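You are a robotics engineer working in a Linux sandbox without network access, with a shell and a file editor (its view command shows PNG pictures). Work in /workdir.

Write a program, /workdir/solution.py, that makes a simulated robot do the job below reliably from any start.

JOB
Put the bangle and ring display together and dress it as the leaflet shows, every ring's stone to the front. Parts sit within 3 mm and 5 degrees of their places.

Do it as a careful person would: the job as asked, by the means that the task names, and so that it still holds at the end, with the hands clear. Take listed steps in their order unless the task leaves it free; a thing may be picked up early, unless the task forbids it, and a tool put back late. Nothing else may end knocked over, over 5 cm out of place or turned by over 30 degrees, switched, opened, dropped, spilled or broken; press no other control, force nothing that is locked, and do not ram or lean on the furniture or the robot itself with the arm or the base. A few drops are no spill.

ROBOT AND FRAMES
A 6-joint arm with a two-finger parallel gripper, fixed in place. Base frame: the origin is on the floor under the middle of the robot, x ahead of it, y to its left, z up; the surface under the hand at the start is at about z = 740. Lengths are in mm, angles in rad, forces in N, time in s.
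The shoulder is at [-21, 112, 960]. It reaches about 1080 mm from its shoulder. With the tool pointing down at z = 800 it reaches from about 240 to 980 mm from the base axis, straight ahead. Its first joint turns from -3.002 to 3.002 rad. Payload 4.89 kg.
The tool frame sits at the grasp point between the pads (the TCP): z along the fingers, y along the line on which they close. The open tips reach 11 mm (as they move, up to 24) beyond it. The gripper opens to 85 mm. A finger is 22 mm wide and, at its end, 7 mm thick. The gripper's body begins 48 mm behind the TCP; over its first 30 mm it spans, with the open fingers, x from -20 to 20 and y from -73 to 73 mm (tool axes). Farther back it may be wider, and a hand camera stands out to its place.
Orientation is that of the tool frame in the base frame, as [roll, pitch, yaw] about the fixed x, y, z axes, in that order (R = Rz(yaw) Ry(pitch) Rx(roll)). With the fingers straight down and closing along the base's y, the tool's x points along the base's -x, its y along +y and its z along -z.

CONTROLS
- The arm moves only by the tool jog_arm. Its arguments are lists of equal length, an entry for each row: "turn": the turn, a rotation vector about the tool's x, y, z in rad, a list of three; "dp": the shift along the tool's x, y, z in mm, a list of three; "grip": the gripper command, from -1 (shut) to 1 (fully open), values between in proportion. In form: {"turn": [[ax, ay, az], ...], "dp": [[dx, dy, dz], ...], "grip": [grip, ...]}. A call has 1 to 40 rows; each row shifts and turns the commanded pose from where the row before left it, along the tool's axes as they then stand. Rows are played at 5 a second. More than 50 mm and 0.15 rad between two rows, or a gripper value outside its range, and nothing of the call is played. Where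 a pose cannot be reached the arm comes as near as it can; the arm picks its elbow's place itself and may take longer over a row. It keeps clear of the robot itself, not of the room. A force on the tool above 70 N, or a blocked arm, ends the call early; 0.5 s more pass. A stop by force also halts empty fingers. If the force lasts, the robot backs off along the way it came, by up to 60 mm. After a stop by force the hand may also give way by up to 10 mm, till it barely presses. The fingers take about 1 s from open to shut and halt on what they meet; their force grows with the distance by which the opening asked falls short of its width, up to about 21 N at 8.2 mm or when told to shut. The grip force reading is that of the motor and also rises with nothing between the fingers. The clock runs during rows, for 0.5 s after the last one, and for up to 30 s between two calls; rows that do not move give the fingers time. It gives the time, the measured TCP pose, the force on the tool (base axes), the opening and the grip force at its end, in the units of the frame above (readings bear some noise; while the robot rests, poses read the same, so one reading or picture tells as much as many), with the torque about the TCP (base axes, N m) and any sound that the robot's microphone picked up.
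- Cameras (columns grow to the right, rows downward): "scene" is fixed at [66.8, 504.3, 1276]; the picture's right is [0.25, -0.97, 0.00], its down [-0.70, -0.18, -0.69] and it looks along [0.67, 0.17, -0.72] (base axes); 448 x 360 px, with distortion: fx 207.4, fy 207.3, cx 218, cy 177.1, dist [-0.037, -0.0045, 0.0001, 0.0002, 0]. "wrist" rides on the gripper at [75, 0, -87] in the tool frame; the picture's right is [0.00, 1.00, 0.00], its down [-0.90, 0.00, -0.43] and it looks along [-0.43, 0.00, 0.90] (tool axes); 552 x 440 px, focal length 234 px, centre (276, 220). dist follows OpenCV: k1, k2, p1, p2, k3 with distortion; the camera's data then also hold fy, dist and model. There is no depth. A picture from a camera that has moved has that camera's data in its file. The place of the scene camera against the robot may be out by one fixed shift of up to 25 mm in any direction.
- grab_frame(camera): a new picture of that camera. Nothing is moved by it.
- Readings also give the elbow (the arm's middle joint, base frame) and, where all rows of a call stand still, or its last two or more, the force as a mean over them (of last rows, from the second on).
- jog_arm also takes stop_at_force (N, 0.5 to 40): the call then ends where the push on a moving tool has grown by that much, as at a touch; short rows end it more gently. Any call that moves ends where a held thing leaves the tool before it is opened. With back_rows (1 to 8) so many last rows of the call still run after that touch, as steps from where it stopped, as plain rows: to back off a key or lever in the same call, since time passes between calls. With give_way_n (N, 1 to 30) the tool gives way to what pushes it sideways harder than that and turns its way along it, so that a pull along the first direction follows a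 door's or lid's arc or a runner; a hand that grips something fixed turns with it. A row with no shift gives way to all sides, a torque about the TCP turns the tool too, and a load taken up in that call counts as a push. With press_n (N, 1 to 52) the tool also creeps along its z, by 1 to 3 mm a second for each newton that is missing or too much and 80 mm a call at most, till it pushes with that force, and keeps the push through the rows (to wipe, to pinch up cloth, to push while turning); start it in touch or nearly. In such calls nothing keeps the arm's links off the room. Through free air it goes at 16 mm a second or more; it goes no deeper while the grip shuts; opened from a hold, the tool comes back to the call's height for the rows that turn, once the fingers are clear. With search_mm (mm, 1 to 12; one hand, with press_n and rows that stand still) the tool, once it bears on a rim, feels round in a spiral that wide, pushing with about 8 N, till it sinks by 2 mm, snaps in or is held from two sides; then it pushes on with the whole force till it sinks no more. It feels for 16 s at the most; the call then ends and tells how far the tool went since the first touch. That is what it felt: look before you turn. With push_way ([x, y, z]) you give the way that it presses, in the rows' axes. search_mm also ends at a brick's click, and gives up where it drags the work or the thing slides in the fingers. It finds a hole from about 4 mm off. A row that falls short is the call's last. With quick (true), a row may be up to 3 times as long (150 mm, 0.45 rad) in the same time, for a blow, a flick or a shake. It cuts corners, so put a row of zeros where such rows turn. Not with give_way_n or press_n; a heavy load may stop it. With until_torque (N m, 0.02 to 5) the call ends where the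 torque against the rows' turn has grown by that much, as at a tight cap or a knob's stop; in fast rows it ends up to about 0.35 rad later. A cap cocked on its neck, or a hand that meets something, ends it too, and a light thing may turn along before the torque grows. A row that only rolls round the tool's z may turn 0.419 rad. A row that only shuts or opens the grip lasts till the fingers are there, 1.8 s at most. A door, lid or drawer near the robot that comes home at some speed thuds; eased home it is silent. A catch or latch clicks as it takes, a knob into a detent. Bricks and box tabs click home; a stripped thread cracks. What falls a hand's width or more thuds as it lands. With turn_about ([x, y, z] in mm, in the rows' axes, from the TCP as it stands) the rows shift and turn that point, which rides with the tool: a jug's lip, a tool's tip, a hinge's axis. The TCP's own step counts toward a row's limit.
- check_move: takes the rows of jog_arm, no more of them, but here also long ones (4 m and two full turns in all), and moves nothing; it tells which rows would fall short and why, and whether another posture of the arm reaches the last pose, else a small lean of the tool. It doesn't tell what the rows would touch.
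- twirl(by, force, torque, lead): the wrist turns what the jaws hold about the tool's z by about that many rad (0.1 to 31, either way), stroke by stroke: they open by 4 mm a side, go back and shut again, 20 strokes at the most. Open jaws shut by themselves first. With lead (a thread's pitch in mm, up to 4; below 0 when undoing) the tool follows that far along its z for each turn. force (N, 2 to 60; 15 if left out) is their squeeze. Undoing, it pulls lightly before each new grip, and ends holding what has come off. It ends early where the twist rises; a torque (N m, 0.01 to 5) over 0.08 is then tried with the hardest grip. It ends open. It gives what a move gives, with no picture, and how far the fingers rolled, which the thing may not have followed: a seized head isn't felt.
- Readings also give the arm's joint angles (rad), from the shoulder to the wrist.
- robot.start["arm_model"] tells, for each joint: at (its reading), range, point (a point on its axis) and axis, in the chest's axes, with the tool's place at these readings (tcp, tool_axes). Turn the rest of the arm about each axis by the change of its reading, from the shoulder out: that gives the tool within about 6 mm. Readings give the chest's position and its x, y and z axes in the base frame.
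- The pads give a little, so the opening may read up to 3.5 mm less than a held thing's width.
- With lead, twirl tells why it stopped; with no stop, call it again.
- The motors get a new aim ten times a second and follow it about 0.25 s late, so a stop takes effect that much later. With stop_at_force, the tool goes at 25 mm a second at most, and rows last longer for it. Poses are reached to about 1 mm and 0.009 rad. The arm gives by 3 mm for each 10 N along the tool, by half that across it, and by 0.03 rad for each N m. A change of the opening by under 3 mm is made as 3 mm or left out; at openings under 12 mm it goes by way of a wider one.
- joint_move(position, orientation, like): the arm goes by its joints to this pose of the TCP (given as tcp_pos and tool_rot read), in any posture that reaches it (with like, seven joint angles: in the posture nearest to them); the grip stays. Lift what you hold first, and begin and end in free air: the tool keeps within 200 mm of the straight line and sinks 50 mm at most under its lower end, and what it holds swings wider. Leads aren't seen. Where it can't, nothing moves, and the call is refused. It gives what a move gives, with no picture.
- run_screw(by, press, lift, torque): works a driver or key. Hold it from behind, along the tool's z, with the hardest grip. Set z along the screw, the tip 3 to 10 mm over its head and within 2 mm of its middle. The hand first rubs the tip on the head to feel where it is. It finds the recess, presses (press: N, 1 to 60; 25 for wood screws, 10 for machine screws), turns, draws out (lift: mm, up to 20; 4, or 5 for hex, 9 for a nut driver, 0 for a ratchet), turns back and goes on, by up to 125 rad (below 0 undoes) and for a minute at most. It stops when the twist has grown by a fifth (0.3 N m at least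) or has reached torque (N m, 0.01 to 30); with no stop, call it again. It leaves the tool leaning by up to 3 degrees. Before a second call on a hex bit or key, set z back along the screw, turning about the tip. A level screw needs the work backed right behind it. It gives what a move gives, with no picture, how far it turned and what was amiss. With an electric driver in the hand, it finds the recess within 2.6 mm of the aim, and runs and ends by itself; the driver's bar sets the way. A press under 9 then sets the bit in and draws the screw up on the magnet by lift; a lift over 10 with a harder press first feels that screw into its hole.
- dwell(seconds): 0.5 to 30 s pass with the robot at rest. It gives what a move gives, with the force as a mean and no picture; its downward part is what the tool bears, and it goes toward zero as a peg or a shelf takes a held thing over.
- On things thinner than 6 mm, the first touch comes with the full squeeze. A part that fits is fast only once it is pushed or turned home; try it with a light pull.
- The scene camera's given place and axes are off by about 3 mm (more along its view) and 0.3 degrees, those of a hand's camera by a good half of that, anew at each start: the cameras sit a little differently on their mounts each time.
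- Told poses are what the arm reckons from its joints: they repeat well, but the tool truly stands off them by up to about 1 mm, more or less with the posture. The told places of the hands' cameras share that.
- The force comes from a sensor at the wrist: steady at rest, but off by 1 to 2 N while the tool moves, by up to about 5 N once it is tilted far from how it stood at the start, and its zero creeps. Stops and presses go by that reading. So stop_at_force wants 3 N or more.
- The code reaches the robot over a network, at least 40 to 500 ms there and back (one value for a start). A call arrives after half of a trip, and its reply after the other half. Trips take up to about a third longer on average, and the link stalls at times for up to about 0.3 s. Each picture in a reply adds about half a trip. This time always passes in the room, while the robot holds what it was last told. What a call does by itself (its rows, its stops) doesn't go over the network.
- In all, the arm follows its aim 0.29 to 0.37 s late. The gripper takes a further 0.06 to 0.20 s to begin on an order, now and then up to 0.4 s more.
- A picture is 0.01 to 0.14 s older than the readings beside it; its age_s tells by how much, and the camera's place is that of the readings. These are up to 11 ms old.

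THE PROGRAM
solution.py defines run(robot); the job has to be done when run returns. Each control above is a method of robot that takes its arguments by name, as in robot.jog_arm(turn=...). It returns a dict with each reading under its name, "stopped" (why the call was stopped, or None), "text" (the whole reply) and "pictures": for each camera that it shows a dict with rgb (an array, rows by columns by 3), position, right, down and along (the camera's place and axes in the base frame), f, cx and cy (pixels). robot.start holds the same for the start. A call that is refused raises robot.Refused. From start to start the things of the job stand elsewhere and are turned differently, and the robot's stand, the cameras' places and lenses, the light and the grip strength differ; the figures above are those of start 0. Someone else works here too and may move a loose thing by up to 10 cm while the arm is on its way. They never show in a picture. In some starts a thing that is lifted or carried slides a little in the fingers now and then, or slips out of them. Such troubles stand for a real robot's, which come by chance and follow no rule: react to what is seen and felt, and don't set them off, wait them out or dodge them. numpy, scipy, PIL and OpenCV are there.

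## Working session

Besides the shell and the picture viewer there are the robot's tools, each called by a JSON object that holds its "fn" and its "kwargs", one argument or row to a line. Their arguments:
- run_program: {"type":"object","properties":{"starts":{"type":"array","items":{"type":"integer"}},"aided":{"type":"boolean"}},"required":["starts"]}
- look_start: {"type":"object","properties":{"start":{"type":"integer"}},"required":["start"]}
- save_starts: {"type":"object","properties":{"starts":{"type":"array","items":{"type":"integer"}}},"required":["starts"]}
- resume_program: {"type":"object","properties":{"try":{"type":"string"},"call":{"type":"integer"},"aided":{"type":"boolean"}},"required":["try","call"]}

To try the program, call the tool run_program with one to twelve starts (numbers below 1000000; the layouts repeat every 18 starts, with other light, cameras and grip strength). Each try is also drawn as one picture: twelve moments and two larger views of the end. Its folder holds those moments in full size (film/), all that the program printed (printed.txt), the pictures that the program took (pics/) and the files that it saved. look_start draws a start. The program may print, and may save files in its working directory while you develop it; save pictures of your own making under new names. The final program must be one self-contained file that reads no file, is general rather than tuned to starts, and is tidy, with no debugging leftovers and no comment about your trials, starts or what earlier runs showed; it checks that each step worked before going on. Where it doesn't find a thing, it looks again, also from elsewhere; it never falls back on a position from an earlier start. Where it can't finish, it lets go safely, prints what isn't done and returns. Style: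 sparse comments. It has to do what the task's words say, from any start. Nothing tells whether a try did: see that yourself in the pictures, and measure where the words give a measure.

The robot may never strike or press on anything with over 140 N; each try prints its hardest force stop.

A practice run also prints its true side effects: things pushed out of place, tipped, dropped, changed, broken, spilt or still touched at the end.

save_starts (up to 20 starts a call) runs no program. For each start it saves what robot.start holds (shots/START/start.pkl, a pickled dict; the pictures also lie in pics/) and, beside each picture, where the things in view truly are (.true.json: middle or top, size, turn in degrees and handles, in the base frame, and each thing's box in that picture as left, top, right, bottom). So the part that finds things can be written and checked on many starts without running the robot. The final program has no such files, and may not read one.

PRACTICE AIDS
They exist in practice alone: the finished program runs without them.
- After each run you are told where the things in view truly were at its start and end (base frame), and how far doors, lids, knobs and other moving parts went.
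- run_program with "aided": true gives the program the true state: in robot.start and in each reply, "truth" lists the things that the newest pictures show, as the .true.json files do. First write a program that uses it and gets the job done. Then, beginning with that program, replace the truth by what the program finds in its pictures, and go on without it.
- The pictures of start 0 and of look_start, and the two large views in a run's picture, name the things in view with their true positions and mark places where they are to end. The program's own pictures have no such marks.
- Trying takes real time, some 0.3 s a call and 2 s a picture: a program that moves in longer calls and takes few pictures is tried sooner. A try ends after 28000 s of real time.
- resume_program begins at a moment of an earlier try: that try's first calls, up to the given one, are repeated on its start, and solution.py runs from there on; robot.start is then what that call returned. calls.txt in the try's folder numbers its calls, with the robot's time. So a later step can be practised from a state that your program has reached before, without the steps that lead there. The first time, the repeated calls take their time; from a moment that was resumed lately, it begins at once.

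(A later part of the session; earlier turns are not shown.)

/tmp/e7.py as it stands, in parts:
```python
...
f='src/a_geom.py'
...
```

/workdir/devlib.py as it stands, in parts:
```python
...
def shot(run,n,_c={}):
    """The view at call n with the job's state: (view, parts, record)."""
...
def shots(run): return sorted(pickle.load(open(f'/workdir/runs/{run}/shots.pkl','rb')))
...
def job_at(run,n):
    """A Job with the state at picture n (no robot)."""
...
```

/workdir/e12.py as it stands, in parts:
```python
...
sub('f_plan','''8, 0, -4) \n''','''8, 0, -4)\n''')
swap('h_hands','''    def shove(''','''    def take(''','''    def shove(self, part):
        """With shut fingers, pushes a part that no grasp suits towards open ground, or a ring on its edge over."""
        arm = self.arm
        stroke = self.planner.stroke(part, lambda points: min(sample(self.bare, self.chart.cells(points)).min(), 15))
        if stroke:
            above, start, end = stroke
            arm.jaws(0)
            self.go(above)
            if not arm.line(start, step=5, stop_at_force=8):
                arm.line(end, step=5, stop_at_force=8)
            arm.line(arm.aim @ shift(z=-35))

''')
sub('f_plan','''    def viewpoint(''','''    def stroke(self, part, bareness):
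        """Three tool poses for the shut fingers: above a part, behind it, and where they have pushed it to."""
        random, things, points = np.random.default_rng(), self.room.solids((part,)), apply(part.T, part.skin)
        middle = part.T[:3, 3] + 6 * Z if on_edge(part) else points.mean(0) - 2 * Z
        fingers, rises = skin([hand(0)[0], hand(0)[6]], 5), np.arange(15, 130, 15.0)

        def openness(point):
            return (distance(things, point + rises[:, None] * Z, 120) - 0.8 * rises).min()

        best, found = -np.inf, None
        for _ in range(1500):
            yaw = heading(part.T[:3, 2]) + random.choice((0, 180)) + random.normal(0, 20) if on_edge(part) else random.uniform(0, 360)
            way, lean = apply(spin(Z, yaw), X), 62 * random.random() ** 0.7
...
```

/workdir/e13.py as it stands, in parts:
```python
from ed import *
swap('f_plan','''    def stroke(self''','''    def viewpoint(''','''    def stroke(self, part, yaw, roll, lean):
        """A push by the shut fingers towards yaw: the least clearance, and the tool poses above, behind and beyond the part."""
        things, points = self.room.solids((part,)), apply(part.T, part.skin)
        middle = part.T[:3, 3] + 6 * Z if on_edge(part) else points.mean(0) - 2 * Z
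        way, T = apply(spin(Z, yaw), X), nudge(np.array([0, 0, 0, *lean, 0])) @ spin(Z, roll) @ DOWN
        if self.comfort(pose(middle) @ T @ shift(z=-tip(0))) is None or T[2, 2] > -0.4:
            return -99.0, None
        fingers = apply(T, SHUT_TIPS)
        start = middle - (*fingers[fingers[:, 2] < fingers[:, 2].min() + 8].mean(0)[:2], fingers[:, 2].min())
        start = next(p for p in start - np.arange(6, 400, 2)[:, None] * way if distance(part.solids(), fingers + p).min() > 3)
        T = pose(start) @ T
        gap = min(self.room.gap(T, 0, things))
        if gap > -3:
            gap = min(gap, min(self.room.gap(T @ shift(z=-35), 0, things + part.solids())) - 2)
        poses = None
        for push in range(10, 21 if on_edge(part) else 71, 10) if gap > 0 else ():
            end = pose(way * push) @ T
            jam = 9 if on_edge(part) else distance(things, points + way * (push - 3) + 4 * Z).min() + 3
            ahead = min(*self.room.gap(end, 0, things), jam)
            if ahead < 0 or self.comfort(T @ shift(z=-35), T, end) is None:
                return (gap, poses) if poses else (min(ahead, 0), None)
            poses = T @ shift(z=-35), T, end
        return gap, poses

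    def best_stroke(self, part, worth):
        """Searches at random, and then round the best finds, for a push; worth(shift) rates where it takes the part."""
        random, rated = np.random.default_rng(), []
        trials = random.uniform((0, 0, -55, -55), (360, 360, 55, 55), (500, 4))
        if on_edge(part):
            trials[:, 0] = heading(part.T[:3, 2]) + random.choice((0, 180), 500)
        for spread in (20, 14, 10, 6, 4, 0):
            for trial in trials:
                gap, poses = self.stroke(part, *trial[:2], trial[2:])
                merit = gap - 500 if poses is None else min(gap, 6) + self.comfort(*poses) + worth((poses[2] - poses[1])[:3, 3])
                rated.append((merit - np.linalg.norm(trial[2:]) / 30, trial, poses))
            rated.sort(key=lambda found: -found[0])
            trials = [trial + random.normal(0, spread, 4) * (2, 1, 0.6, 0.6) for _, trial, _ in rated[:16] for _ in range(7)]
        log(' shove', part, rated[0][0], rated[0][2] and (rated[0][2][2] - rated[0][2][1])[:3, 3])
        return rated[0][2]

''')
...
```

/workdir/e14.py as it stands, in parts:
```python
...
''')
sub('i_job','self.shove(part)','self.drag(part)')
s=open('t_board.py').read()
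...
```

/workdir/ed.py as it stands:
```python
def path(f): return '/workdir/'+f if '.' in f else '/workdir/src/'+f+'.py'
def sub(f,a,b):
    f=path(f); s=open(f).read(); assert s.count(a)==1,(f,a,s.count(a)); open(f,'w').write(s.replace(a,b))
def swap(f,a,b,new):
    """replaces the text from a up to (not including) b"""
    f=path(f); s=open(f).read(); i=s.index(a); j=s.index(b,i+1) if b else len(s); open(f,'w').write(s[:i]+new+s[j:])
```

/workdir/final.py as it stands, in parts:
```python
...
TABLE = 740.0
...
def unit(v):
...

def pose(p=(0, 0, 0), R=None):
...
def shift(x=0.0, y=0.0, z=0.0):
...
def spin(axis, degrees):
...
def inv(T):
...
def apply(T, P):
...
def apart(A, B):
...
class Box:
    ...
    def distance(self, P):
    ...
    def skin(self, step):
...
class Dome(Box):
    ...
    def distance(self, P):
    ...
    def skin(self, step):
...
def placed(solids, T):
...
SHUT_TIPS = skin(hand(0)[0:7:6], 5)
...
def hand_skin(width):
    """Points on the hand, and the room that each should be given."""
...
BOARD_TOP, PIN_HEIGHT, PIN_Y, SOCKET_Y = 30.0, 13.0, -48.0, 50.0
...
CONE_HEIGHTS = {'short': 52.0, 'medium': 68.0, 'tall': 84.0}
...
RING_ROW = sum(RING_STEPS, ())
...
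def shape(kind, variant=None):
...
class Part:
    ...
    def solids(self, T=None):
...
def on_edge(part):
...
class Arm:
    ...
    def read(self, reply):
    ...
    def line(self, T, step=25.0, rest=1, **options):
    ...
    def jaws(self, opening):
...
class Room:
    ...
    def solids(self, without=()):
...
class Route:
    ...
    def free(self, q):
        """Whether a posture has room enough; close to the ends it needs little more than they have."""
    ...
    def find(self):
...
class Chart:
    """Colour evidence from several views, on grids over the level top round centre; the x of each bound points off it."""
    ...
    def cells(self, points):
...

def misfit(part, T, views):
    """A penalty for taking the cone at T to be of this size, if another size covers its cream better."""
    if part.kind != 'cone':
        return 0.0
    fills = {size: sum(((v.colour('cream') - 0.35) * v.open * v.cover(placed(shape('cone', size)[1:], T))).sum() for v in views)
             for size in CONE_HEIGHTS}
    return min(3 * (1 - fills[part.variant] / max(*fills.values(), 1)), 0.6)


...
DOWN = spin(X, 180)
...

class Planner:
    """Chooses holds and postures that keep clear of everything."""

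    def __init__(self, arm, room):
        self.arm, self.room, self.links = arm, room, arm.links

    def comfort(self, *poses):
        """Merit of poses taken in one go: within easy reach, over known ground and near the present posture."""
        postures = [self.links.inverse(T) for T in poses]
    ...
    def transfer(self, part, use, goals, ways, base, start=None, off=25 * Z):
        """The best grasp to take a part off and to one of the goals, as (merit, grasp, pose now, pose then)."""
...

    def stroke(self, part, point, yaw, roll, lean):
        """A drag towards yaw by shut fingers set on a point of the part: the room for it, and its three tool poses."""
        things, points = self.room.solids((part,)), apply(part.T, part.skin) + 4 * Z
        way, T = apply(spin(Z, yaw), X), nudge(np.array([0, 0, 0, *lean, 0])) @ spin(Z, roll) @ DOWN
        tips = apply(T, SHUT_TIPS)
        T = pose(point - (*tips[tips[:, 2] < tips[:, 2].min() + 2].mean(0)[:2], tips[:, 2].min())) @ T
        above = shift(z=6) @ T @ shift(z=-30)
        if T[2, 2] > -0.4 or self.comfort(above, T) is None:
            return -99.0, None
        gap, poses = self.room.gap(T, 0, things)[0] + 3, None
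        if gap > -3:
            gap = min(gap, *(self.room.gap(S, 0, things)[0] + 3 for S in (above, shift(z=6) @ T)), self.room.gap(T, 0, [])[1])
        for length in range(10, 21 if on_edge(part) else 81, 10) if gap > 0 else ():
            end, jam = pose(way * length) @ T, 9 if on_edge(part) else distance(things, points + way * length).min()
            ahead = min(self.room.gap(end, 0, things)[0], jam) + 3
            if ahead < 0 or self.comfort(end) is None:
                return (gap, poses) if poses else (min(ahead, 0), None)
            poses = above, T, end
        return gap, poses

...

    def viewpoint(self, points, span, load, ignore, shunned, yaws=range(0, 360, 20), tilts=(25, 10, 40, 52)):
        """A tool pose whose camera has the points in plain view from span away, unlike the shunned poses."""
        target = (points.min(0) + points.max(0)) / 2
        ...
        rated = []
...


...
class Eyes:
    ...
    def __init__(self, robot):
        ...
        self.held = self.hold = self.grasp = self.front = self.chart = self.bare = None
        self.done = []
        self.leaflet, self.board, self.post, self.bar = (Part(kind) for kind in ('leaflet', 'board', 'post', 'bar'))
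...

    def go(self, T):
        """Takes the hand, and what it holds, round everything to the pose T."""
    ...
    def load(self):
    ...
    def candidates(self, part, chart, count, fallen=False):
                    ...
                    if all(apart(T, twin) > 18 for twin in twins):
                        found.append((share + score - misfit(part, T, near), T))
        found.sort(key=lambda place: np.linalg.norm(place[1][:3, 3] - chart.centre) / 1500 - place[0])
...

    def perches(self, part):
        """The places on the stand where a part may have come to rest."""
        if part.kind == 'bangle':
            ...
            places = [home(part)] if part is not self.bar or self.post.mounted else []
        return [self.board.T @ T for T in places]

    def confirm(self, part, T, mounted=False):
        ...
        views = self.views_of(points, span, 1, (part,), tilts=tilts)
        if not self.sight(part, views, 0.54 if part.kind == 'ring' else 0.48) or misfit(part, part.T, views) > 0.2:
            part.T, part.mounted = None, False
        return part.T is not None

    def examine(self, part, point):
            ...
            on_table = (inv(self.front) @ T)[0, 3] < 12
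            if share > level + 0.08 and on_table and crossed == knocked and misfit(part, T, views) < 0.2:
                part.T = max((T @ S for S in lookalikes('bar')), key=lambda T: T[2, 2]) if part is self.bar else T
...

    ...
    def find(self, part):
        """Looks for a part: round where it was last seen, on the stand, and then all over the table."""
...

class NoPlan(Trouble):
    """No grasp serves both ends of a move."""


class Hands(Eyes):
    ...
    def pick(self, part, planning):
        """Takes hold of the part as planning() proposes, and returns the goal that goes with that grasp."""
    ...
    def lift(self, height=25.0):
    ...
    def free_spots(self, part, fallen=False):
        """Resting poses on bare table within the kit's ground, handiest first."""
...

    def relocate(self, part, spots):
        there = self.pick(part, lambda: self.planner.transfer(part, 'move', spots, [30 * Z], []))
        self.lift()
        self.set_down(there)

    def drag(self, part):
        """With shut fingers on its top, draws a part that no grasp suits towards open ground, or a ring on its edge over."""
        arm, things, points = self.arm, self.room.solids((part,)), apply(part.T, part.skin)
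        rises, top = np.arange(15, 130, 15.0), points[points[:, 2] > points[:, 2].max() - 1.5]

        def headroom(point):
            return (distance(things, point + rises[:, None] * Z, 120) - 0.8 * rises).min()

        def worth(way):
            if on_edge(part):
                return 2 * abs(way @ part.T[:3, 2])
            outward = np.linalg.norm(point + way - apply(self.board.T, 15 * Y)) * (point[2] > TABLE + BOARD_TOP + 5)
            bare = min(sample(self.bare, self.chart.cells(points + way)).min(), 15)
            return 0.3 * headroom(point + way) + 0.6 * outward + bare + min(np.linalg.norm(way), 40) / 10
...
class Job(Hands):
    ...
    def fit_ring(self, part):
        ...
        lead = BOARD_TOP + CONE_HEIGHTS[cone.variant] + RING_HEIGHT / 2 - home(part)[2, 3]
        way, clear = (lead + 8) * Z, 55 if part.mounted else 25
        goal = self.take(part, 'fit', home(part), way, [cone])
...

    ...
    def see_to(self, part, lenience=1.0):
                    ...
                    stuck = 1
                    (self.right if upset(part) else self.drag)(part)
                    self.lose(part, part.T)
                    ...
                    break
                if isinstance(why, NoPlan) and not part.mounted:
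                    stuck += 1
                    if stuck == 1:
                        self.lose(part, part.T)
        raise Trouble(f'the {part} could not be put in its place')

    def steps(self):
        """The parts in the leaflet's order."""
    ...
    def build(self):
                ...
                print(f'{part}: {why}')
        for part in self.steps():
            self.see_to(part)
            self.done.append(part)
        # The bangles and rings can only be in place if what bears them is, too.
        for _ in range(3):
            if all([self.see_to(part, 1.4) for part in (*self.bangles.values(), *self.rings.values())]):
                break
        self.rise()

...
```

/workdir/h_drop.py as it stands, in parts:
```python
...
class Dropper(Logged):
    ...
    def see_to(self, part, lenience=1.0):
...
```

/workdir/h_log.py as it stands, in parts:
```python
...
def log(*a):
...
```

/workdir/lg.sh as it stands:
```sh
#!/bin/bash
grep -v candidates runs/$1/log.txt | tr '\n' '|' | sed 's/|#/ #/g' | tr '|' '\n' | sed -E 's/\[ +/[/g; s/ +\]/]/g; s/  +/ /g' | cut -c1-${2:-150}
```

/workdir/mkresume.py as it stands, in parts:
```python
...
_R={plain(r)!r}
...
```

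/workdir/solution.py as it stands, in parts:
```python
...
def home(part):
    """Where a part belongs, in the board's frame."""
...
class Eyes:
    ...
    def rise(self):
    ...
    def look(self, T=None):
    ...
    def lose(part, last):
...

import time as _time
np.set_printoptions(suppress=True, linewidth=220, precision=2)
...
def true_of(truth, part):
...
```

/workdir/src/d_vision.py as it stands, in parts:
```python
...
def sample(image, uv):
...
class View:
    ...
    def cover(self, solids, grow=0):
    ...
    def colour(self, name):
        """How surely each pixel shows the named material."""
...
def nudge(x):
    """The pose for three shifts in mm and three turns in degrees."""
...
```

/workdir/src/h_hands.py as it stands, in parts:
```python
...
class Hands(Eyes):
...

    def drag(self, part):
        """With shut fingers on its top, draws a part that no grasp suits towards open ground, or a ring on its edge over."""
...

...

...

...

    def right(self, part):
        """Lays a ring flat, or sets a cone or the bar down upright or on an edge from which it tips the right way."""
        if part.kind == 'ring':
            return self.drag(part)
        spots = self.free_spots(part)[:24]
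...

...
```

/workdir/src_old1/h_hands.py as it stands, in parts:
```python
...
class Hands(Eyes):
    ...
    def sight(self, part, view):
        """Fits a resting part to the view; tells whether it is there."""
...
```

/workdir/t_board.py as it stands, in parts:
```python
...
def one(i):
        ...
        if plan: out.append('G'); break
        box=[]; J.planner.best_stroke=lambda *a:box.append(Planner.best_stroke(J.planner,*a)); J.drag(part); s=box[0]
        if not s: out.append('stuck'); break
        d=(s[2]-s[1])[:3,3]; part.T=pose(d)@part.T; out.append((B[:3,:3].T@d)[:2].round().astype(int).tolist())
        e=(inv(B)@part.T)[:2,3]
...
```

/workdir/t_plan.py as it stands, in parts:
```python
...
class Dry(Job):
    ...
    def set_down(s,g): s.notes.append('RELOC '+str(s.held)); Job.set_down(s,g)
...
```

```bash
cd /workdir && rm -rf src_old8 && cp -r src src_old8 && grep -n -A12 "    def cover" src/d_vision.py && grep -n "misfit(" src/*.py && cat > /tmp/p.py <<'EOF'
from ed import *
swap('e_find','def misfit(',None,'''def misfit(part, T, views, others):
    """A penalty for taking the cone at T to be of this size, if another size covers its cream better."""
    if part.kind != 'cone':
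        return 0.0
    alike = [(s, at) for s, at in others if s.colour == 'cream']
    maps = [(v.colour('cream') - 0.35) * v.open * (1 - v.cover(alike, 2)) for v in views]
    fills = {size: sum((cream * v.cover(placed(shape('cone', size)[1:], T))).sum() for v, cream in zip(views, maps))
             for size in CONE_HEIGHTS}
    return min(3 * (1 - fills[part.variant] / max(*fills.values(), 1)), 0.6)
''')
sub('g_eyes','misfit(part, T, near)','misfit(part, T, near, known)')
sub('g_eyes','''        if not self.sight(part, views, 0.54 if part.kind == 'ring' else 0.48) or misfit(part, part.T, views) > 0.2:
''','''        seen = self.sight(part, views, 0.54 if part.kind == 'ring' else 0.48)
        if not seen or misfit(part, part.T, views, self.room.solids((part,))) > 0.2:
''')
sub('g_eyes','misfit(part, T, views) < 0.2','misfit(part, T, views, others) < 0.2')
sub('g_eyes','''        """The places on the stand where a part may have come to rest."""''','''        """The free places on the stand where a part may have come to rest."""''')
sub('g_eyes','''        return [self.board.T @ T for T in places]
''','''        taken = [p.T for p in self.kit if p.kind == part.kind and p.mounted and p is not part]
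        return [self.board.T @ T for T in places if all(apart(self.board.T @ T, other) > 12 for other in taken)]
''')
swap('f_plan','    def stroke(','    def viewpoint(','''    def stroke(self, part, yaw, roll, lean):
        """A push towards yaw by shut fingers set behind the part, or into a bangle: the room for it, and its two ends."""
        things, points = self.room.solids((part,)), apply(part.T, part.skin)
        way, T = apply(spin(Z, yaw), X), nudge(np.array([0, 0, 0, *lean, 0])) @ spin(Z, roll) @ DOWN
        tips = apply(T, SHUT_TIPS)
        level = points[:, 2].min() + (13 if on_edge(part) else min(0.28 * np.ptp(points[:, 2]), 7))
        T = pose((*(points.mean(0) - tips[tips[:, 2] < tips[:, 2].min() + 2].mean(0))[:2], level - tips[:, 2].min())) @ T
        T = pose(way * 18 * (part.kind == 'bangle')) @ T
        if T[2, 2] > -0.4 or self.comfort(T) is None:
            return -99.0, None
        while (overlap := 4 - distance(part.solids(), apply(T, hand_skin(0)[0]), 4.0).min()) > 0:
            T = pose(-way * (overlap + 1)) @ T

        def clearance(S):
            if self.comfort(drawn_off(S), S) is None:
                return -99.0
            gap = min(self.room.gap(S, 0, things))
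            return gap if gap < 0 else min(gap, self.room.gap(drawn_off(S), 0, things)[0])

        gap, ends = clearance(T), None
        for length in range(15, 26 if on_edge(part) else 96, 10) if gap > 0 else ():
            end, jam = pose(way * length) @ T, distance(things, points + way * (length - 5) + 4 * Z).min() + 3
            ahead = min(clearance(end), 9 if on_edge(part) else jam)
            if ahead < 0:
                return (gap, ends) if ends else (ahead, None)
            ends = T, end
        return gap, ends

    def best_stroke(self, part, worth):
        """Searches at random, and then round the best finds, for a push; worth(shift) rates where it takes the part."""
        random, rated = np.random.default_rng(), []
        trials = random.uniform((0, 0, -60, -60), (360, 360, 60, 60), (600, 4))
        for spread in (20, 14, 10, 6, 4, 0):
            for trial in trials:
                gap, ends = self.stroke(part, *trial[:2], trial[2:])
                merit = gap - 500
                if ends:
                    broadside = abs(unit((ends[1] - ends[0])[:3, 3]) @ ends[0][:3, 1])
                    merit = 2 * min(gap, 4) + 4 * broadside + self.comfort(ends[0]) + worth((ends[1] - ends[0])[:3, 3])
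                rated.append((merit - np.linalg.norm(trial[2:]) / 20, trial, ends))
            rated.sort(key=lambda found: -found[0])
            trials = [trial + random.normal(0, spread, 4) * (4, 1, 0.6, 0.6) for _, trial, _ in rated[:16] for _ in range(7)]
        log(' shove', part, rated[0][0], rated[0][1], rated[0][2] and (rated[0][2][1] - rated[0][2][0])[:3, 3])
        return rated[0][2]

''')
sub('f_plan','''class Planner:''','''def drawn_off(T):
    return shift(z=6) @ T @ shift(z=-30)


class Planner:''')
swap('h_hands','    def drag(self','    def right(self','''    def shove(self, part):
        """With shut fingers, pushes a part that no grasp suits towards open ground, or a ring on its edge over."""
        arm, things, points = self.arm, self.room.solids((part,)), apply(part.T, part.skin)
        rises, middle = np.arange(20, 130, 15.0), points.mean(0)
        on_board = points[:, 2].min() > TABLE + BOARD_TOP - 8

        def worth(way):
            if on_edge(part):
                return 2 * abs(way @ part.T[:3, 2])
            headroom = (distance(things, middle + way + rises[:, None] * Z, 120) - 0.8 * rises).min()
            outward = np.linalg.norm(middle + way - apply(self.board.T, 15 * Y)) * on_board
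            bare = min(sample(self.bare, self.chart.cells(points + way)).min(), 15)
            return 0.3 * headroom + 0.6 * outward + bare + min(np.linalg.norm(way), 40) / 10

        stroke = self.planner.best_stroke(part, worth)
        if stroke:
            start, end = stroke
            arm.jaws(0)
            self.go(drawn_off(start))
            if not arm.line(start, step=3, stop_at_force=5):
                arm.line(end, step=4, stop_at_force=8)
                arm.line(pose(3 * unit((start - end)[:3, 3])) @ arm.aim)
            arm.line(drawn_off(arm.aim))

''')
s=open('src/h_hands.py').read().replace('self.drag(','self.shove(');open('src/h_hands.py','w').write(s)
sub('i_job','self.drag)','self.shove)')
sub('i_job','''                if isinstance(why, NoPlan) and not part.mounted:
                    stuck += 1
                    if stuck == 1:
''','''                if isinstance(why, NoPlan):
                    stuck = 1 if part.mounted else stuck + 1
                    if stuck == 1:
''')
EOF
PYTHONPATH=. python /tmp/p.py
sed -i 's/J.drag(part)/J.shove(part)/; s/d=(s\[2\]-s\[1\])\[:3,3\]/d=(s[1]-s[0])[:3,3]; d=d-5*unit(d)/' t_board.py; python --version; time python t_board.py cone 24
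```

```text
83:    def cover(self, solids, grow=0):
84-        mask = np.zeros(self.rgb.shape[:2], np.uint8)
85-        for s, T in solids:
86-            Q = apply(inv(self.camera) @ T, s.corners)
87-            if Q[:, 2].min() < 10:
88-                Q = apply(inv(self.camera) @ T, s.skin(s.reach / 8))
89-                Q = Q[Q[:, 2] > 10]
90-            if len(Q) > 2:
91-                cv2.fillConvexPoly(mask, cv2.convexHull(np.round(self.pixels(Q)).astype(np.int32)), 1)
92-        return cv2.dilate(mask, np.ones((2 * grow + 1,) * 2, np.uint8))
93-
94-    def masking(self, solids):
95-        view = copy.copy(self)
src/e_find.py:185:def misfit(part, T, views):
src/g_eyes.py:271:                        found.append((share + score - misfit(part, T, near), T))
src/g_eyes.py:293:        if not self.sight(part, views, 0.54 if part.kind == 'ring' else 0.48) or misfit(part, part.T, views) > 0.2:
src/g_eyes.py:309:            if share > level + 0.08 and on_table and crossed == knocked and misfit(part, T, views) < 0.2:
Python 3.13.15
6 direct of 24
short cone [94. 54.] [[86, 28], 'off'] 17
tall cone [-28.  21.] [[86, -27], 'G'] 19
short cone [-62.  56.] [[-50, -49], [24, -44], [-5, 9], [3, -10], [-4, 9]] 54
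short cone [-69.  36.] [[-89, -11], 'off'] 11
medium cone [-88.  44.] [[-88, 18], 'off'] 15
medium cone [74. -0.] [[88, -19], 'off'] 22
short cone [101.  43.] [[88, 18], 'off'] 22
tall cone [-46.  18.] [[-18, -36], [10, -1], [10, 0], [10, 0], [-20, 0]] 45
medium cone [-92.  57.] [[-2, 80], 'off'] 11
medium cone [-98.  67.] [[-82, 37], 'off'] 18
short cone [89. 46.] [[68, 59], 'off'] 20
short cone [-31.  37.] [[-71, 55], 'off'] 15
short cone [ 86. -13.] [[42, -80], 'off'] 14
medium cone [-104.    0.] [[-66, 62], 'off'] 13
tall cone [-40.  35.] [[-27, -29], [-6, -19], [10, 0], [10, -2], [-10, -3]] 41
short cone [133.  19.] [[90, 6], 'off'] 18
medium cone [31. 61.] [[-32, 84], 'off'] 14
short cone [33. 56.] [[16, 26], [82, 37], 'off'] 30
real	3m28.117s
user	6m49.245s
sys	0m0.139s
```

```bash
cd /workdir && cat > /tmp/p.py <<'EOF'
from ed import *
sub('f_plan','''        gap, ends = clearance(T), None
''','''        # A part turns aside from what it grazes, so only its core has to pass.
        core = points + (points.mean(0) - points) * (0.4, 0.4, 0) + 4 * Z
        gap, ends = clearance(T), None
''')
sub('f_plan','distance(things, points + way * (length - 5) + 4 * Z).min() + 3','distance(things, core + way * (length - 5)).min()')
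EOF
PYTHONPATH=. python /tmp/p.py && python mkresume.py 032_start5 166 "J.see_to(J.bangles['gilt']); print('ok', J.arm.reply['time_s'])" && tail -5 solution.py | cut -c1-200 && python -m py_compile solution.py
```

```text
        J.arm.grip=_R.get('grip',J.arm.grip)
        J.done=[J.kit[i] for i in _R.get('done',[])]
        J.chart=Chart([],J.board.T[:3,3],620,5); J.bare=np.full(J.chart.xy.shape[:2],99,np.float32)
        J.see_to(J.bangles['gilt']); print('ok', J.arm.reply['time_s'])
    harness(robot,Logged,body)
```

{"fn": "resume_program", "kwargs": {
  "try": "032_start5",
  "call": 166,
  "aided": true
}}

```text
start 5: the program ran to its end; ended at 587 s after 88 calls; force stops 0; side effects: none; picture: runs/033_start5/film.png
truly, at the start (base frame, mm): display board middle [292.0, 414.0, 761.0], turned 56.0 degrees; square post middle [119.0, 717.0, 754.0], turned 65.0 degrees; bangle bar middle [471.0, 692.0, 763.0], turned 12.0 degrees; jade bangle middle [644.0, 455.0, 747.0], turned -60.0 degrees; gilt bangle middle [608.0, 277.0, 747.0], turned -132.0 degrees; carnelian bangle middle [728.0, 304.0, 747.0], turned -66.0 degrees; lapis bangle middle [562.0, 377.0, 747.0], turned -45.0 degrees; short ring cone middle [72.0, 477.0, 766.0], turned 166.0 degrees; orange enamel ring middle [494.0, 98.0, 744.0], turned -9.0 degrees; medium ring cone middle [115.0, 554.0, 774.0], turned 52.0 degrees; blue enamel ring middle [435.0, 261.0, 744.0], turned -46.0 degrees; tall ring cone middle [53.0, 681.0, 782.0], turned 45.0 degrees; purple enamel ring middle [482.0, 398.0, 744.0], turned 27.0 degrees; medium ring cone middle [246.0, 581.0, 774.0], turned 107.0 degrees; green enamel ring middle [499.0, 336.0, 744.0], turned -156.0 degrees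; short ring cone middle [194.0, 527.0, 766.0], turned 20.0 degrees
truly, at the end (base frame, mm): display board middle [292.0, 414.0, 761.0], turned 56.0 degrees; bangle bar middle [251.0, 442.0, 913.0], turned 55.0 degrees; jade bangle middle [644.0, 455.0, 747.0], turned -60.0 degrees; gilt bangle middle [220.0, 397.0, 903.0], turned -34.0 degrees; carnelian bangle middle [728.0, 304.0, 747.0], turned -66.0 degrees; lapis bangle middle [562.0, 377.0, 747.0], turned -45.0 degrees; short ring cone middle [72.0, 477.0, 766.0], turned 166.0 degrees; orange enamel ring middle [494.0, 98.0, 744.0], turned -9.0 degrees; medium ring cone middle [115.0, 554.0, 774.0], turned 52.0 degrees; blue enamel ring middle [435.0, 261.0, 744.0], turned -46.0 degrees; tall ring cone middle [53.0, 681.0, 782.0], turned 45.0 degrees; purple enamel ring middle [482.0, 398.0, 744.0], turned 27.0 degrees; medium ring cone middle [242.0, 584.0, 774.0], turned 109.0 degrees; green enamel ring middle [499.0, 336.0, 744.0], turned -156.0 degrees; short ring cone middle [194.0, 527.0, 766.0], turned 20.0 degrees; pink enamel ring middle [466.0, 190.0, 744.0], turned -54.0 degrees
gilt bangle: no grasp suits the gilt bangle
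gilt bangle: no grasp suits the gilt bangle
ok 586.1
```

```bash
cd /workdir && ./lg.sh 033_start5 150 | grep -v -E "^ sight|^ hold|^ HELD|^  at|^  shut" | head -30; python mkresume.py 032_start14 868 "J.cones[4].T=None; J.cones[4].last=np.array([432,491,781.]); J.see_to(J.cones[4]); print('ok', J.arm.reply['time_s'])" && sed -i 's/^import time as _time/CAP=4000\nimport time as _time/' solution.py && python -m py_compile solution.py
```

```text
 take gilt bangle -60.0 24 18.4
TROUBLE gilt bangle no grasp suits the gilt bangle
FIND gilt bangle [291.5 550.54 777.5] #168 #170 #172
 take gilt bangle -60.0 24 18.2
TROUBLE gilt bangle no grasp suits the gilt bangle
 shove gilt bangle 160.66666550396116 [95. 361.52 -14.94 -18.34] [-8.27 94.64 0.]
FIND gilt bangle [291.05 549.01 777.5] #180 #182 #184
 patches [(0.25, ([304., 562., 748.])), (0.13, ([329., 557., 748.])), (0.33, ([300., 573., 778.])), (0.11, ([287., 553., 778.]))] #188 #190 #193
 examine gilt bangle 0.88 0.42 [297.59 567.72 770.03] [0.57 -0.22 0.79] []
 take gilt bangle -60.0 24 18.2
pick gilt bangle 21.9 tilt 24 20 #196
 at [-0.42 0.11 -0.03] [-0.4 0.5 -0.1]
 shut 76.0 37.8 [-0.1 1. 0.2] #204
 released 0.02 0.63
pick gilt bangle 18.1 tilt 50 57 #214
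 at [-0.33 -0.57 0.18] [2.4 0.8 -1.5]
 shut 76.0 38.0 [2.5 1.2 -1.3] #222
 align 0.92 [1.26 0.98 -0.91] [0.01]
 hung False [0.03 -0.51 -0.91] [0.3 -2.1 4.1] #232
 released 0.02 0.85 #235
 align 0.93 [-0.73 -1.2 -3.17] [-0.08]
 MISS gilt bangle [-54.77 -0.15 0.05] 54.8 0.8
 TRUE gilt bangle [-55.53 1.08 -2.5] -89.5 92
pick gilt bangle 10.6 tilt 30 30 #238
 at [0.52 -0.36 0.57] [-0.7 -0.6 2.]
 shut 74.8 38.3 [-0.4 -0.4 2.1] #245
 hung True [0.2 -0.25 0.95] [-0.7 -0.9 2.2] #251
 released 0.04 0.85 #253
 align 0.91 [-0.16 -0.47 0.65] [0.01]
 MISS gilt bangle [-0.61 -0.07 0.06] 0.6 0.5
```

{"fn": "resume_program", "kwargs": {
  "try": "032_start14",
  "call": 868,
  "aided": true
}}

```text
start 14: the program ran to its end; ended at 3194 s after 210 calls; force stops 0; side effects: red bangle was dropped, not set down; gold bangle was dropped, not set down; show post was dropped, not set down; blue bangle was dropped, not set down; picture: runs/034_start14/film.png
truly, at the start (base frame, mm): display board middle [429.0, 465.0, 761.0], turned -116.0 degrees; square post middle [309.0, 729.0, 754.0], turned 38.0 degrees; bangle bar middle [408.0, 906.0, 763.0], turned -37.0 degrees; jade bangle middle [809.0, 484.0, 747.0], turned -65.0 degrees; gilt bangle middle [806.0, 292.0, 747.0], turned -55.0 degrees; carnelian bangle middle [875.0, 393.0, 747.0], turned -64.0 degrees; lapis bangle middle [653.0, 417.0, 747.0], turned -43.0 degrees; short ring cone middle [657.0, 676.0, 766.0], turned -76.0 degrees; orange enamel ring middle [637.0, 194.0, 744.0], turned 6.0 degrees; medium ring cone middle [302.0, 621.0, 774.0], turned -117.0 degrees; blue enamel ring middle [507.0, 285.0, 744.0], turned -93.0 degrees; tall ring cone middle [264.0, 544.0, 782.0], turned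 153.0 degrees; purple enamel ring middle [690.0, 490.0, 744.0], turned -107.0 degrees; medium ring cone middle [172.0, 613.0, 774.0], turned 68.0 degrees; green enamel ring middle [642.0, 306.0, 744.0], turned -68.0 degrees; short ring cone middle [508.0, 713.0, 766.0], turned 58.0 degrees
truly, at the end (base frame, mm): display board middle [429.0, 464.0, 761.0], turned -116.0 degrees; square post middle [474.0, 442.0, 830.0], turned -116.0 degrees; bangle bar middle [473.0, 442.0, 913.0], turned 64.0 degrees; jade bangle middle [517.0, 530.0, 903.0], turned 154.0 degrees; gilt bangle middle [497.0, 490.0, 903.0], turned -26.0 degrees; carnelian bangle middle [449.0, 394.0, 902.0], turned -26.0 degrees; lapis bangle middle [430.0, 354.0, 902.0], turned 154.0 degrees; short ring cone middle [413.0, 465.0, 781.0], turned 62.0 degrees; orange enamel ring middle [637.0, 194.0, 744.0], turned 7.0 degrees; medium ring cone middle [410.0, 536.0, 804.0], turned -141.0 degrees; blue enamel ring middle [507.0, 285.0, 744.0], turned -93.0 degrees; tall ring cone middle [386.0, 486.0, 812.0], turned 54.0 degrees; purple enamel ring middle [690.0, 490.0, 744.0], turned -107.0 degrees; medium ring cone middle [361.0, 436.0, 804.0], turned 146.0 degrees; green enamel ring middle [633.0, 297.0, 744.0], turned -77.0 degrees; short ring cone middle [435.0, 586.0, 796.0], turned 109.0 degrees
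short cone: there is no free way for the arm
short cone: there is no free way for the arm
Traceback (most recent call last):
  File "solution.py", line 2506, in harness
    body(J)
    ~~~~^^^
  File "solution.py", line 2530, in body
    J.cones[4].T=None; J.cones[4].last=np.array([432,491,781.]); J.see_to(J.cones[4]); print('ok', J.arm.reply['time_s'])
                                                                 ~~~~~~~~^^^^^^^^^^^^
  File "solution.py", line 2348, in see_to
    raise Trouble(f'the {part} could not be put in its place')
<run_path>.Trouble: the short cone could not be put in its place
```

```bash
cd /workdir && ./lg.sh 034_start14 150 | grep -E "shove|examine|TROUBLE|REPLY|FIND" | cut -c1-150 | head -50; python -c "
from devlib import *
S=shots('034_start14')
for n in S:
    r=shot('034_start14',n)[2] if 0 else None
import pickle
R=pickle.load(open('runs/034_start14/shots.pkl','rb'))
last=None
for n in S:
    t=[t for t in R[n]['truth'] or [] if t['name']=='short ring cone' and t['tilt']>30]
    if t:
        B=R[n]['parts'][1][0]; c=apply(inv(B),t[0]['centre'])[:2].round()
        if last is None or abs(c-last).max()>1: print(n,c,t[0]['yaw'])
        last=c
"
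```

```text
FIND short cone [432. 491. 781.] #870 #872 #874
 examine short cone 0.86 0.48 [440.12 510.15 790.54] [0.82 -0.21 -0.54] ['board']
 shove short cone -501.73304489152144 [321.84 258.49 -8.24 -13.47] None
FIND short cone [405.79 493.32 789.98] #882 #884 #886
 shove short cone 40.45395142941501 [224.4 338.16 -50.32 11.05] [-17.86 -17.49 0.]
FIND short cone [444.43 512.65 789.98] #894 #896 #898
 shove short cone 36.623149267482205 [204.53 157.81 -59.21 0.32] [-13.65 -6.23 0.]
FIND short cone [434.65 499.02 789.98] #906 #908 #910
 shove short cone -500.9656087124546 [53.38 64.66 -3.98 -8.93] None
FIND short cone [432.12 494.68 789.98] #912 #914 #916
 shove short cone -500.2070746158857 [40.6 224.94 1.26 -1.83] None
FIND short cone [432.09 494.7 789.98] #918 #920 #922
 shove short cone -500.5431964204597 [45.85 253.3 -5.26 -0.69] None
FIND short cone [431.93 494.63 789.98] #924 #926 #928
 shove short cone 32.77885224584564 [234.3 153.16 -54.96 18.42] [-8.75 -12.18 0.]
FIND short cone [431.94 494.74 789.98] #936 #938 #940
 shove short cone 37.85063683950847 [75.14 139.16 45.51 -31.42] [3.85 14.5 0.]
FIND short cone [426.43 489.62 789.98] #951 #953 #955
 shove short cone -501.224439952723 [261.23 247.63 11.77 -9.3] None
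FIND short cone [428.21 493.45 789.98] #959 #961 #963
 shove short cone -500.46831910759073 [401.9 70.81 1.64 -3.31] None
FIND short cone [428.36 492.86 789.98] #965 #967 #969
 shove short cone -500.99095418623756 [53.83 57.15 -5.98 -2.29] None
FIND short cone [428.19 493.27 789.98] #971 #973 #975
 shove short cone -501.6788666648804 [204.44 100.86 -22.4 -15.68] None
FIND short cone [428.57 493.27 789.98] #977 #979 #981
 shove short cone -500.9716958787861 [44.33 205.04 11.78 -11.36] None
FIND short cone [428.27 493.48 789.98] #983 #985 #987
 shove short cone 27.607928641504678 [253.84 155.19 -48.86 27.36] [-4.17 -14.41 0.]
FIND short cone [428.4 493.39 789.98]
TROUBLE short cone there is no free way for the arm
FIND short cone [428.4 493.39 789.98]
TROUBLE short cone there is no free way for the arm
FIND short cone [428.4 493.39 789.98] #995 #997
 examine short cone 0.06 0.42 [229.05 306.21 757.28] [-0.87 -0.19 0.46] [] #1008 #1011 #1013
 examine short cone 0.08 0.42 [318.34 216.52 758.02] [0.08 -0.91 -0.41] [] #1015 #1017
 examine short cone 0.84 0.42 [422.99 488.35 787.32] [0.8 0.51 -0.32] []
 shove short cone -501.42856944813457 [250.13 62.44 3.58 -18.56] None
FIND short cone [422.99 488.35 787.32] #1025 #1027
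 examine short cone 0.09 0.42 [162.62 368.04 764.46] [-0.07 -1. -0.02] [] #1037 #1039 #1041
 examine short cone 0.75 0.42 [423.44 489.34 787.72] [0.81 0.5 -0.29] []
 shove short cone -502.32963477237195 [273.73 230.59 12.55 -8.98] None
FIND short cone [423.44 489.34 787.72] #1043 #1045
 examine short cone 0.13 0.42 [175.77 378.33 749.39] [-0.04 0.95 -0.32] [] #1055 #1057 #1059
 examine short cone 0.73 0.42 [423.12 489.63 788.58] [0.78 0.55 -0.3] []
 shove short cone -501.1396414374907 [299.78 61.93 -4.39 0.21] None
FIND short cone [423.12 489.63 788.58] #1061 #1063
 examine short cone 0.08 0.42 [162.05 370.1 757.87] [-0.11 -0.99 0.09] [] #1073 #1075 #1077
 examine short cone 0.75 0.42 [422.97 488.89 787.88] [0.76 0.56 -0.32] []
 shove short cone -500.93684232671933 [244.22 247.88 6.17 -12.85] None
870 [-27.  -7.] 60.0
894 [-10.  -9.] 62.0
906 [ -6. -13.] 54.0
936 [  3. -13.] 62.0
951 [ -3. -13.] 61.0
995 [  5. -13.] 62.0
```

```bash
cd /workdir && cat > /tmp/p.py <<'EOF'
from ed import *
swap('f_plan','    def stroke(','    def viewpoint(','''    def stroke(self, part, yaw, roll, lean_x, lean_y, aside):
        """A push towards yaw by shut fingers set behind the part, or into a bangle: the room for it, and its two ends."""
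        things, points = self.room.solids((part,)), apply(part.T, part.skin)
        way, T = apply(spin(Z, yaw), X), nudge(np.array([0, 0, 0, lean_x, lean_y, 0])) @ spin(Z, roll) @ DOWN
        tips = apply(T, SHUT_TIPS)
        spot = points.mean(0) + np.cross(Z, way) * np.clip(aside, -14, 14) + way * 18 * (part.kind == 'bangle')
        level = points[:, 2].min() + (13 if on_edge(part) else min(0.28 * np.ptp(points[:, 2]), 7))
        T = pose((*(spot - tips[tips[:, 2] < tips[:, 2].min() + 2].mean(0))[:2], level - tips[:, 2].min())) @ T
        if T[2, 2] > -0.22 or self.comfort(T) is None:
            return -99.0, None
        while (overlap := 4 - distance(part.solids(), apply(T, hand_skin(0)[0]), 4.0).min()) > 0:
            T = pose(-way * (overlap + 1)) @ T

        def clearance(S):
            if self.comfort(drawn_off(S), S) is None:
                return -99.0
            gap = min(self.room.gap(S, 0, things)) + 1.5
            return gap if gap < 0 else min(gap, self.room.gap(drawn_off(S), 0, things)[0] + 1.5)

        # A part turns aside from what it grazes, so only its core has to pass.
        core = points + (points.mean(0) - points) * (0.4, 0.4, 0) + 4 * Z
        gap, ends = clearance(T), None
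        for length in range(15, 26 if on_edge(part) else 96, 10) if gap > 0 else ():
            end, jam = pose(way * length) @ T, distance(things, core + way * (length - 5)).min()
            ahead = min(clearance(end), 9 if on_edge(part) else jam)
            if ahead < 0:
                return (gap, ends) if ends else (ahead, None)
            ends = T, end
        return gap, ends

    def best_stroke(self, part, worth):
        """Searches at random, and then round the best finds, for a push; worth(shift) rates where it takes the part."""
        random, rated = np.random.default_rng(), []

        def rate(trial):
            gap, ends = self.stroke(part, *trial)
            if ends is None:
                return gap - 500, trial, None
            way = (ends[1] - ends[0])[:3, 3]
            square = 4 * abs(unit(way) @ ends[0][:3, 1]) - np.linalg.norm(trial[2:4]) / 20 - abs(trial[4]) / 3
            return 2 * min(gap, 5) + square + self.comfort(ends[0]) + worth(way), trial, ends

        # Each sector of directions is searched by itself, so that a narrow way out is not lost to an easy, poor one.
        for yaw in range(0, 360, 45):
            found, trials = [], random.uniform((yaw, 0, -75, -75, -14), (yaw + 45, 360, 75, 75, 14), (150, 5))
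            for spread in (20, 14, 10, 7, 5, 3, 0):
                found = sorted(found + [rate(trial) for trial in trials], key=lambda find: -find[0])[:6]
                trials = [trial + random.normal(0, spread, 5) * (1, 1, 0.6, 0.6, 0.3) for _, trial, _ in found for _ in range(6)]
            rated.append(found[0])
        log(' shove', part, [(round(m), t.round(), e and (e[1] - e[0])[:2, 3].round()) for m, t, e in [max(rated, key=lambda f: f[0])]])
        return max(rated, key=lambda find: find[0])[2]

''')
EOF
PYTHONPATH=. python /tmp/p.py && cat > t_shove.py <<'EOF'
from devlib import *
J,v,r=job_at('034_start14',882); p=J.cones[4]; B=J.board.T
J.chart=Chart([],B[:3,3],620,5); J.bare=np.full(J.chart.xy.shape[:2],99,np.float32)
p.T=shot('034_start14',886)[1][12].T
for k in range(4):
    t=time.time(); box=[]; J.planner.best_stroke=lambda *a:box.append(Planner.best_stroke(J.planner,*a)); J.shove(p); s=box[0]
    print(apply(inv(B)@p.T,p.skin.mean(0)).round(), s and (B[:3,:3].T@(s[1]-s[0])[:3,3]).round(), s and (inv(B)@s[0])[:3,2:].T.round(2).tolist(), round(time.time()-t))
EOF
python t_shove.py
```

```text
 shove short cone [(51, array([182., 124., -57.,   6.,  -8.]), array([-25.,  -1.]))]
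[-37.  -9.  45.] [ 12. -22.   0.] [[0.79, 0.29, -0.53], [-75.8, 16.2, 60.87]] 19
 shove short cone [(51, array([192., 336., -56.,   6.,  -2.]), array([-24.,  -5.]))]
[-37.  -9.  45.] [ 15. -20.   0.] [[0.78, 0.28, -0.56], [-74.87, 16.25, 58.8]] 21
 shove short cone [(50, array([171., 154., -54.,   4., -13.]), array([-25.,   4.]))]
[-37.  -9.  45.] [  7. -24.   0.] [[0.75, 0.3, -0.59], [-73.83, 16.52, 59.72]] 19
 shove short cone [(53, array([177., 154., -57.,   5.,   2.]), array([-25.,   1.]))]
[-37.  -9.  45.] [ 10. -23.   0.] [[0.78, 0.31, -0.54], [-63.27, 18.31, 58.93]] 18
```

```bash
cd /workdir && cat > /tmp/p.py <<'EOF'
from ed import *
sub('h_hands','''    def relocate(self, part, spots):
        there = self.pick(part, lambda: self.planner.transfer(part, 'move', spots, [30 * Z], []))
        self.lift()
        self.set_down(there)
''','''    def relocate(self, part, spots):
        height = lift_off(part)
        there = self.pick(part, lambda: self.planner.transfer(part, 'move', spots, [30 * Z], []))
        self.lift(height)
        self.set_down(there)

    def make_room(self, part):
        """Takes a cone that is in the way of the part off the stand, or first its ring; tells whether it could."""
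        for cone in sorted((c for c in self.cones if c.mounted and c.pin != part.pin), key=lambda c: apart(c.T, part.T)):
            ring = self.rings[RING_ROW[cone.pin]]
            other = ring if ring.mounted else cone
            spots = self.free_spots(other)[:16]
            if apart(cone.T, part.T) < 130 and self.planner.transfer(other, 'move', spots, [30 * Z], []):
                self.done.discard(other)
                self.relocate(other, spots)
                return True
        return False
''')
sub('h_hands','''        if stroke:
            start, end = stroke
''','''        cramped = stroke is None or on_board and apart(*stroke) < 40 and not on_edge(part)
        if not (cramped and self.make_room(part)) and stroke:
            start, end = stroke
''')
sub('h_hands','''class NoPlan(Trouble):''','''def lift_off(part):
    """How far a part has to be lifted to come free."""
    return 55.0 if part.kind == 'ring' and part.mounted else 25.0


class NoPlan(Trouble):''')
sub('i_job','''way, clear = (lead + 8) * Z, 55 if part.mounted else 25''','''way, clear = (lead + 8) * Z, lift_off(part)''')
sub('g_eyes','self.done = []','self.done = set()')
sub('i_job','''        for part in self.steps():
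            self.see_to(part)
            self.done.append(part)
''','''        for part in self.steps():
            self.due.append(part)
            self.catch_up()
''')
sub('i_job','''            if all([self.see_to(part, 1.4) for part in (*self.bangles.values(), *self.rings.values())]):
                break
''','''            if all([self.catch_up(part, 1.4) for part in (*self.bangles.values(), *self.rings.values())]):
                break
''')
EOF
grep -n "self.done\|\.done" src/*.py h_log.py mkresume.py devlib.py h_drop.py t_plan.py | cut -c1-160
```

```text
src/g_eyes.py:27:        self.done = []
src/i_job.py:237:            self.done.append(part)
src/i_job.py:253:        print('Not done:', ', '.join(str(part) for part in self.kit if part not in self.done))
h_log.py:30:                    grasp=None if J.grasp is None else dict(J.grasp.__dict__), grip=J.arm.grip, aim=J.arm.aim, done=[J.kit.index(p) for p in J.done]
mkresume.py:29:        J.done=[J.kit[i] for i in _R.get('done',[])]
```

```bash
cd /workdir && python - <<'EOF'
s=open('/tmp/p.py').read()
s=s[:s.index("sub('g_eyes','self.done = []'")]
s=s.replace("""                self.done.discard(other)
""","""                self.done.discard(other)
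                self.taken_off.append(other)
""")
s+='''
sub('g_eyes','self.done = []','self.done, self.taken_off = set(), []')
sub('i_job',"""        for part in self.steps():
            self.see_to(part)
            self.done.append(part)
""","""        for part in self.steps():
            self.complete(part)
""")
sub('i_job','[self.see_to(part, 1.4) for','[self.complete(part, 1.4) for')
sub('i_job','    def steps(self):',"""    def complete(self, part, lenience=1.0):
        \\"\\"\\"Sees to a part and then to whatever had to come off for it; tells whether it was in place already.\\"\\"\\"
        self.done.discard(part)
        untouched = self.see_to(part, lenience)
        self.done.add(part)
        while self.taken_off:
            self.complete(self.taken_off.pop())
        return untouched

    def steps(self):""")
sub('mkresume.py',"J.done=[J.kit[i] for i in _R.get('done',[])]","J.done=set(J.kit[i] for i in _R.get('done',[]))")
'''
open('/tmp/p.py','w').write(s)
EOF
PYTHONPATH=. python /tmp/p.py && python mkresume.py 032_start14 868 "J.cones[4].T=None; J.cones[4].last=np.array([432,491,781.]); J.complete(J.cones[4]); print('ok', J.arm.reply['time_s'])" && sed -i 's/^import time as _time/CAP=3400\nimport time as _time/' solution.py && python -m py_compile solution.py && grep -c make_room solution.py
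```

```text
2
```

{"fn": "resume_program", "kwargs": {
  "try": "032_start14",
  "call": 868,
  "aided": true
}}

```text
start 14: the program ran to its end; ended at 2843 s after 228 calls; force stops 0; side effects: red bangle was dropped, not set down; gold bangle was dropped, not set down; show post was dropped, not set down; blue bangle was dropped, not set down; picture: runs/035_start14/film.png
truly, at the start (base frame, mm): display board middle [429.0, 465.0, 761.0], turned -116.0 degrees; square post middle [309.0, 729.0, 754.0], turned 38.0 degrees; bangle bar middle [408.0, 906.0, 763.0], turned -37.0 degrees; jade bangle middle [809.0, 484.0, 747.0], turned -65.0 degrees; gilt bangle middle [806.0, 292.0, 747.0], turned -55.0 degrees; carnelian bangle middle [875.0, 393.0, 747.0], turned -64.0 degrees; lapis bangle middle [653.0, 417.0, 747.0], turned -43.0 degrees; short ring cone middle [657.0, 676.0, 766.0], turned -76.0 degrees; orange enamel ring middle [637.0, 194.0, 744.0], turned 6.0 degrees; medium ring cone middle [302.0, 621.0, 774.0], turned -117.0 degrees; blue enamel ring middle [507.0, 285.0, 744.0], turned -93.0 degrees; tall ring cone middle [264.0, 544.0, 782.0], turned 153.0 degrees; purple enamel ring middle [690.0, 490.0, 744.0], turned -107.0 degrees; medium ring cone middle [172.0, 613.0, 774.0], turned 68.0 degrees; green enamel ring middle [642.0, 306.0, 744.0], turned -68.0 degrees; short ring cone middle [508.0, 713.0, 766.0], turned 58.0 degrees
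truly, at the end (base frame, mm): display board middle [427.0, 466.0, 761.0], turned -116.0 degrees; square post middle [472.0, 444.0, 830.0], turned -116.0 degrees; bangle bar middle [472.0, 444.0, 913.0], turned 64.0 degrees; jade bangle middle [515.0, 532.0, 903.0], turned 154.0 degrees; gilt bangle middle [496.0, 492.0, 903.0], turned -26.0 degrees; carnelian bangle middle [448.0, 395.0, 902.0], turned -26.0 degrees; lapis bangle middle [429.0, 356.0, 902.0], turned 154.0 degrees; short ring cone middle [335.0, 386.0, 796.0], turned -57.0 degrees; orange enamel ring middle [637.0, 194.0, 744.0], turned 7.0 degrees; medium ring cone middle [408.0, 537.0, 804.0], turned -47.0 degrees; blue enamel ring middle [507.0, 285.0, 744.0], turned -93.0 degrees; tall ring cone middle [384.0, 487.0, 812.0], turned 100.0 degrees; purple enamel ring middle [690.0, 490.0, 744.0], turned -107.0 degrees; medium ring cone middle [359.0, 436.0, 804.0], turned 147.0 degrees; green enamel ring middle [633.0, 297.0, 744.0], turned -77.0 degrees; short ring cone middle [433.0, 588.0, 796.0], turned 111.0 degrees
ok 2841.8
```

```bash
cd /workdir && ./lg.sh 035_start14 130 | grep -E "^pick|shove|TROUBLE|REPLY|FIND|MISS|TRUE" | cut -c1-130 | head -50; ls runs | tail -4
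```

```text
FIND short cone [432. 491. 781.] #870 #872 #874
 shove short cone [(44, ([209., 164., -54., 10., 11.]), ([-13., -7.]))]
pick tall cone 9.2 tilt 58 58 #883
FIND short cone [405.64 493.16 789.98] #899 #901 #903
 shove short cone [(68, ([84., 91., -2., -29., 0.]), ([5., 45.]))]
FIND short cone [444.64 512.33 789.98] #911 #913 #915
 shove short cone [(70, ([48., 121., 2., -24., -9.]), ([23., 26.]))]
pick medium cone 14.9 tilt 28 28 #926
FIND short cone [450.84 537.51 789.98] #942 #944 #946
 shove short cone [(123, ([129., 283., -14., -31., 13.]), ([-60., 74.]))]
FIND short cone [450.48 537.5 789.98] #954 #956 #958
 shove short cone [(139, ([138., 117., -8., -33., 1.]), ([-71., 63.]))]
FIND short cone [442.38 557.99 789.98] #972 #974 #976
pick short cone 19.0 tilt 17 15 #985
FIND short cone [136.78 634.02 759.98] #1001 #1003 #1005
pick short cone 18.0 tilt 49 38 #1008
FIND short cone [135.92 625.09 745.77] #1024 #1026 #1028
pick short cone 23.5 tilt 28 28 #1031
 MISS short cone [0.05 -1.03 0.89] 0.7 0.6
 TRUE short cone [-1.94 0.67 0.] 59.2 0
pick medium cone 22.4 tilt 28 28 #1055
 MISS medium cone [0.52 -1.02 0.83] 0.7 0.3
 TRUE medium cone [-1.23 0.95 0.] 69.0 0
pick tall cone 20.1 tilt 51 51 #1077
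 MISS tall cone [0.39 -0.52 0.67] 0.4 0.2
 TRUE tall cone [-1.68 1.47 0.] -144.0 0
032_start5
033_start5
034_start14
035_start14
```

```bash
cd /workdir && cat > h_corr.py <<'EOF'

CAP = 9000
def trials(J, cases):
    for colour, x, y, h, turn in cases:
        ring = J.rings[colour]
        t0 = J.arm.reply['time_s']
        try:
            J.pick(ring, lambda: J.planner.transfer(ring, 'fit', [J.board.T @ home(ring)], [60 * Z], [J.cones[ring.pin]]))
            J.lift(55)
            best = None
            for yaw, tilt, up in itertools.product(range(0, 360, 30), (0, 20, -20, 40, -40, 60, -60), (0, 15, 30, 50)):
                T = J.board.T @ shift(x, y, BOARD_TOP + h + up) @ spin(Z, yaw) @ DOWN @ spin(Y, tilt) @ pose(-J.hold[:3, 3])
                if J.planner.comfort(T) is not None and min(J.room.gap(T, 40, J.room.solids(), apply(J.hold, ring.skin))) > 2:
                    m = -up + abs(tilt) * turn
                    if best is None or m > best[0]: best = m, T
            J.go(best[1]); J.arm.jaws(40); J.robot.dwell(seconds=1); J.lose(ring, J.arm.T @ J.hold); J.held = None
            J.rise(); J.look(); t = true_of(J.robot.truth, ring)
            log('CASE', colour, x, y, t and (apply(inv(J.board.T), t['centre']).round(), t['tilt']))
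            J.complete(ring)
            log('CASE ok', round(J.arm.reply['time_s'] - t0))
        except Trouble as why:
            log('CASE FAILED', why); break
EOF
python - <<'EOF'
import pickle
R=pickle.load(open('/workdir/runs/031_start22/shots.pkl','rb')); print(max(R))
EOF
N=$(python -c "import pickle;print(max(pickle.load(open('/workdir/runs/031_start22/shots.pkl','rb'))))"); python mkresume.py 031_start22 $N "trials(J, [('blue',-30,-8,25,-.1),('purple',10,-5,25,.3),('green',60,5,20,.3),('orange',-80,-15,25,-.1),('blue',-28,-48,30,.3)])" && cat h_corr.py >> solution.py && python -m py_compile solution.py && echo built
```

```text
561
built
```

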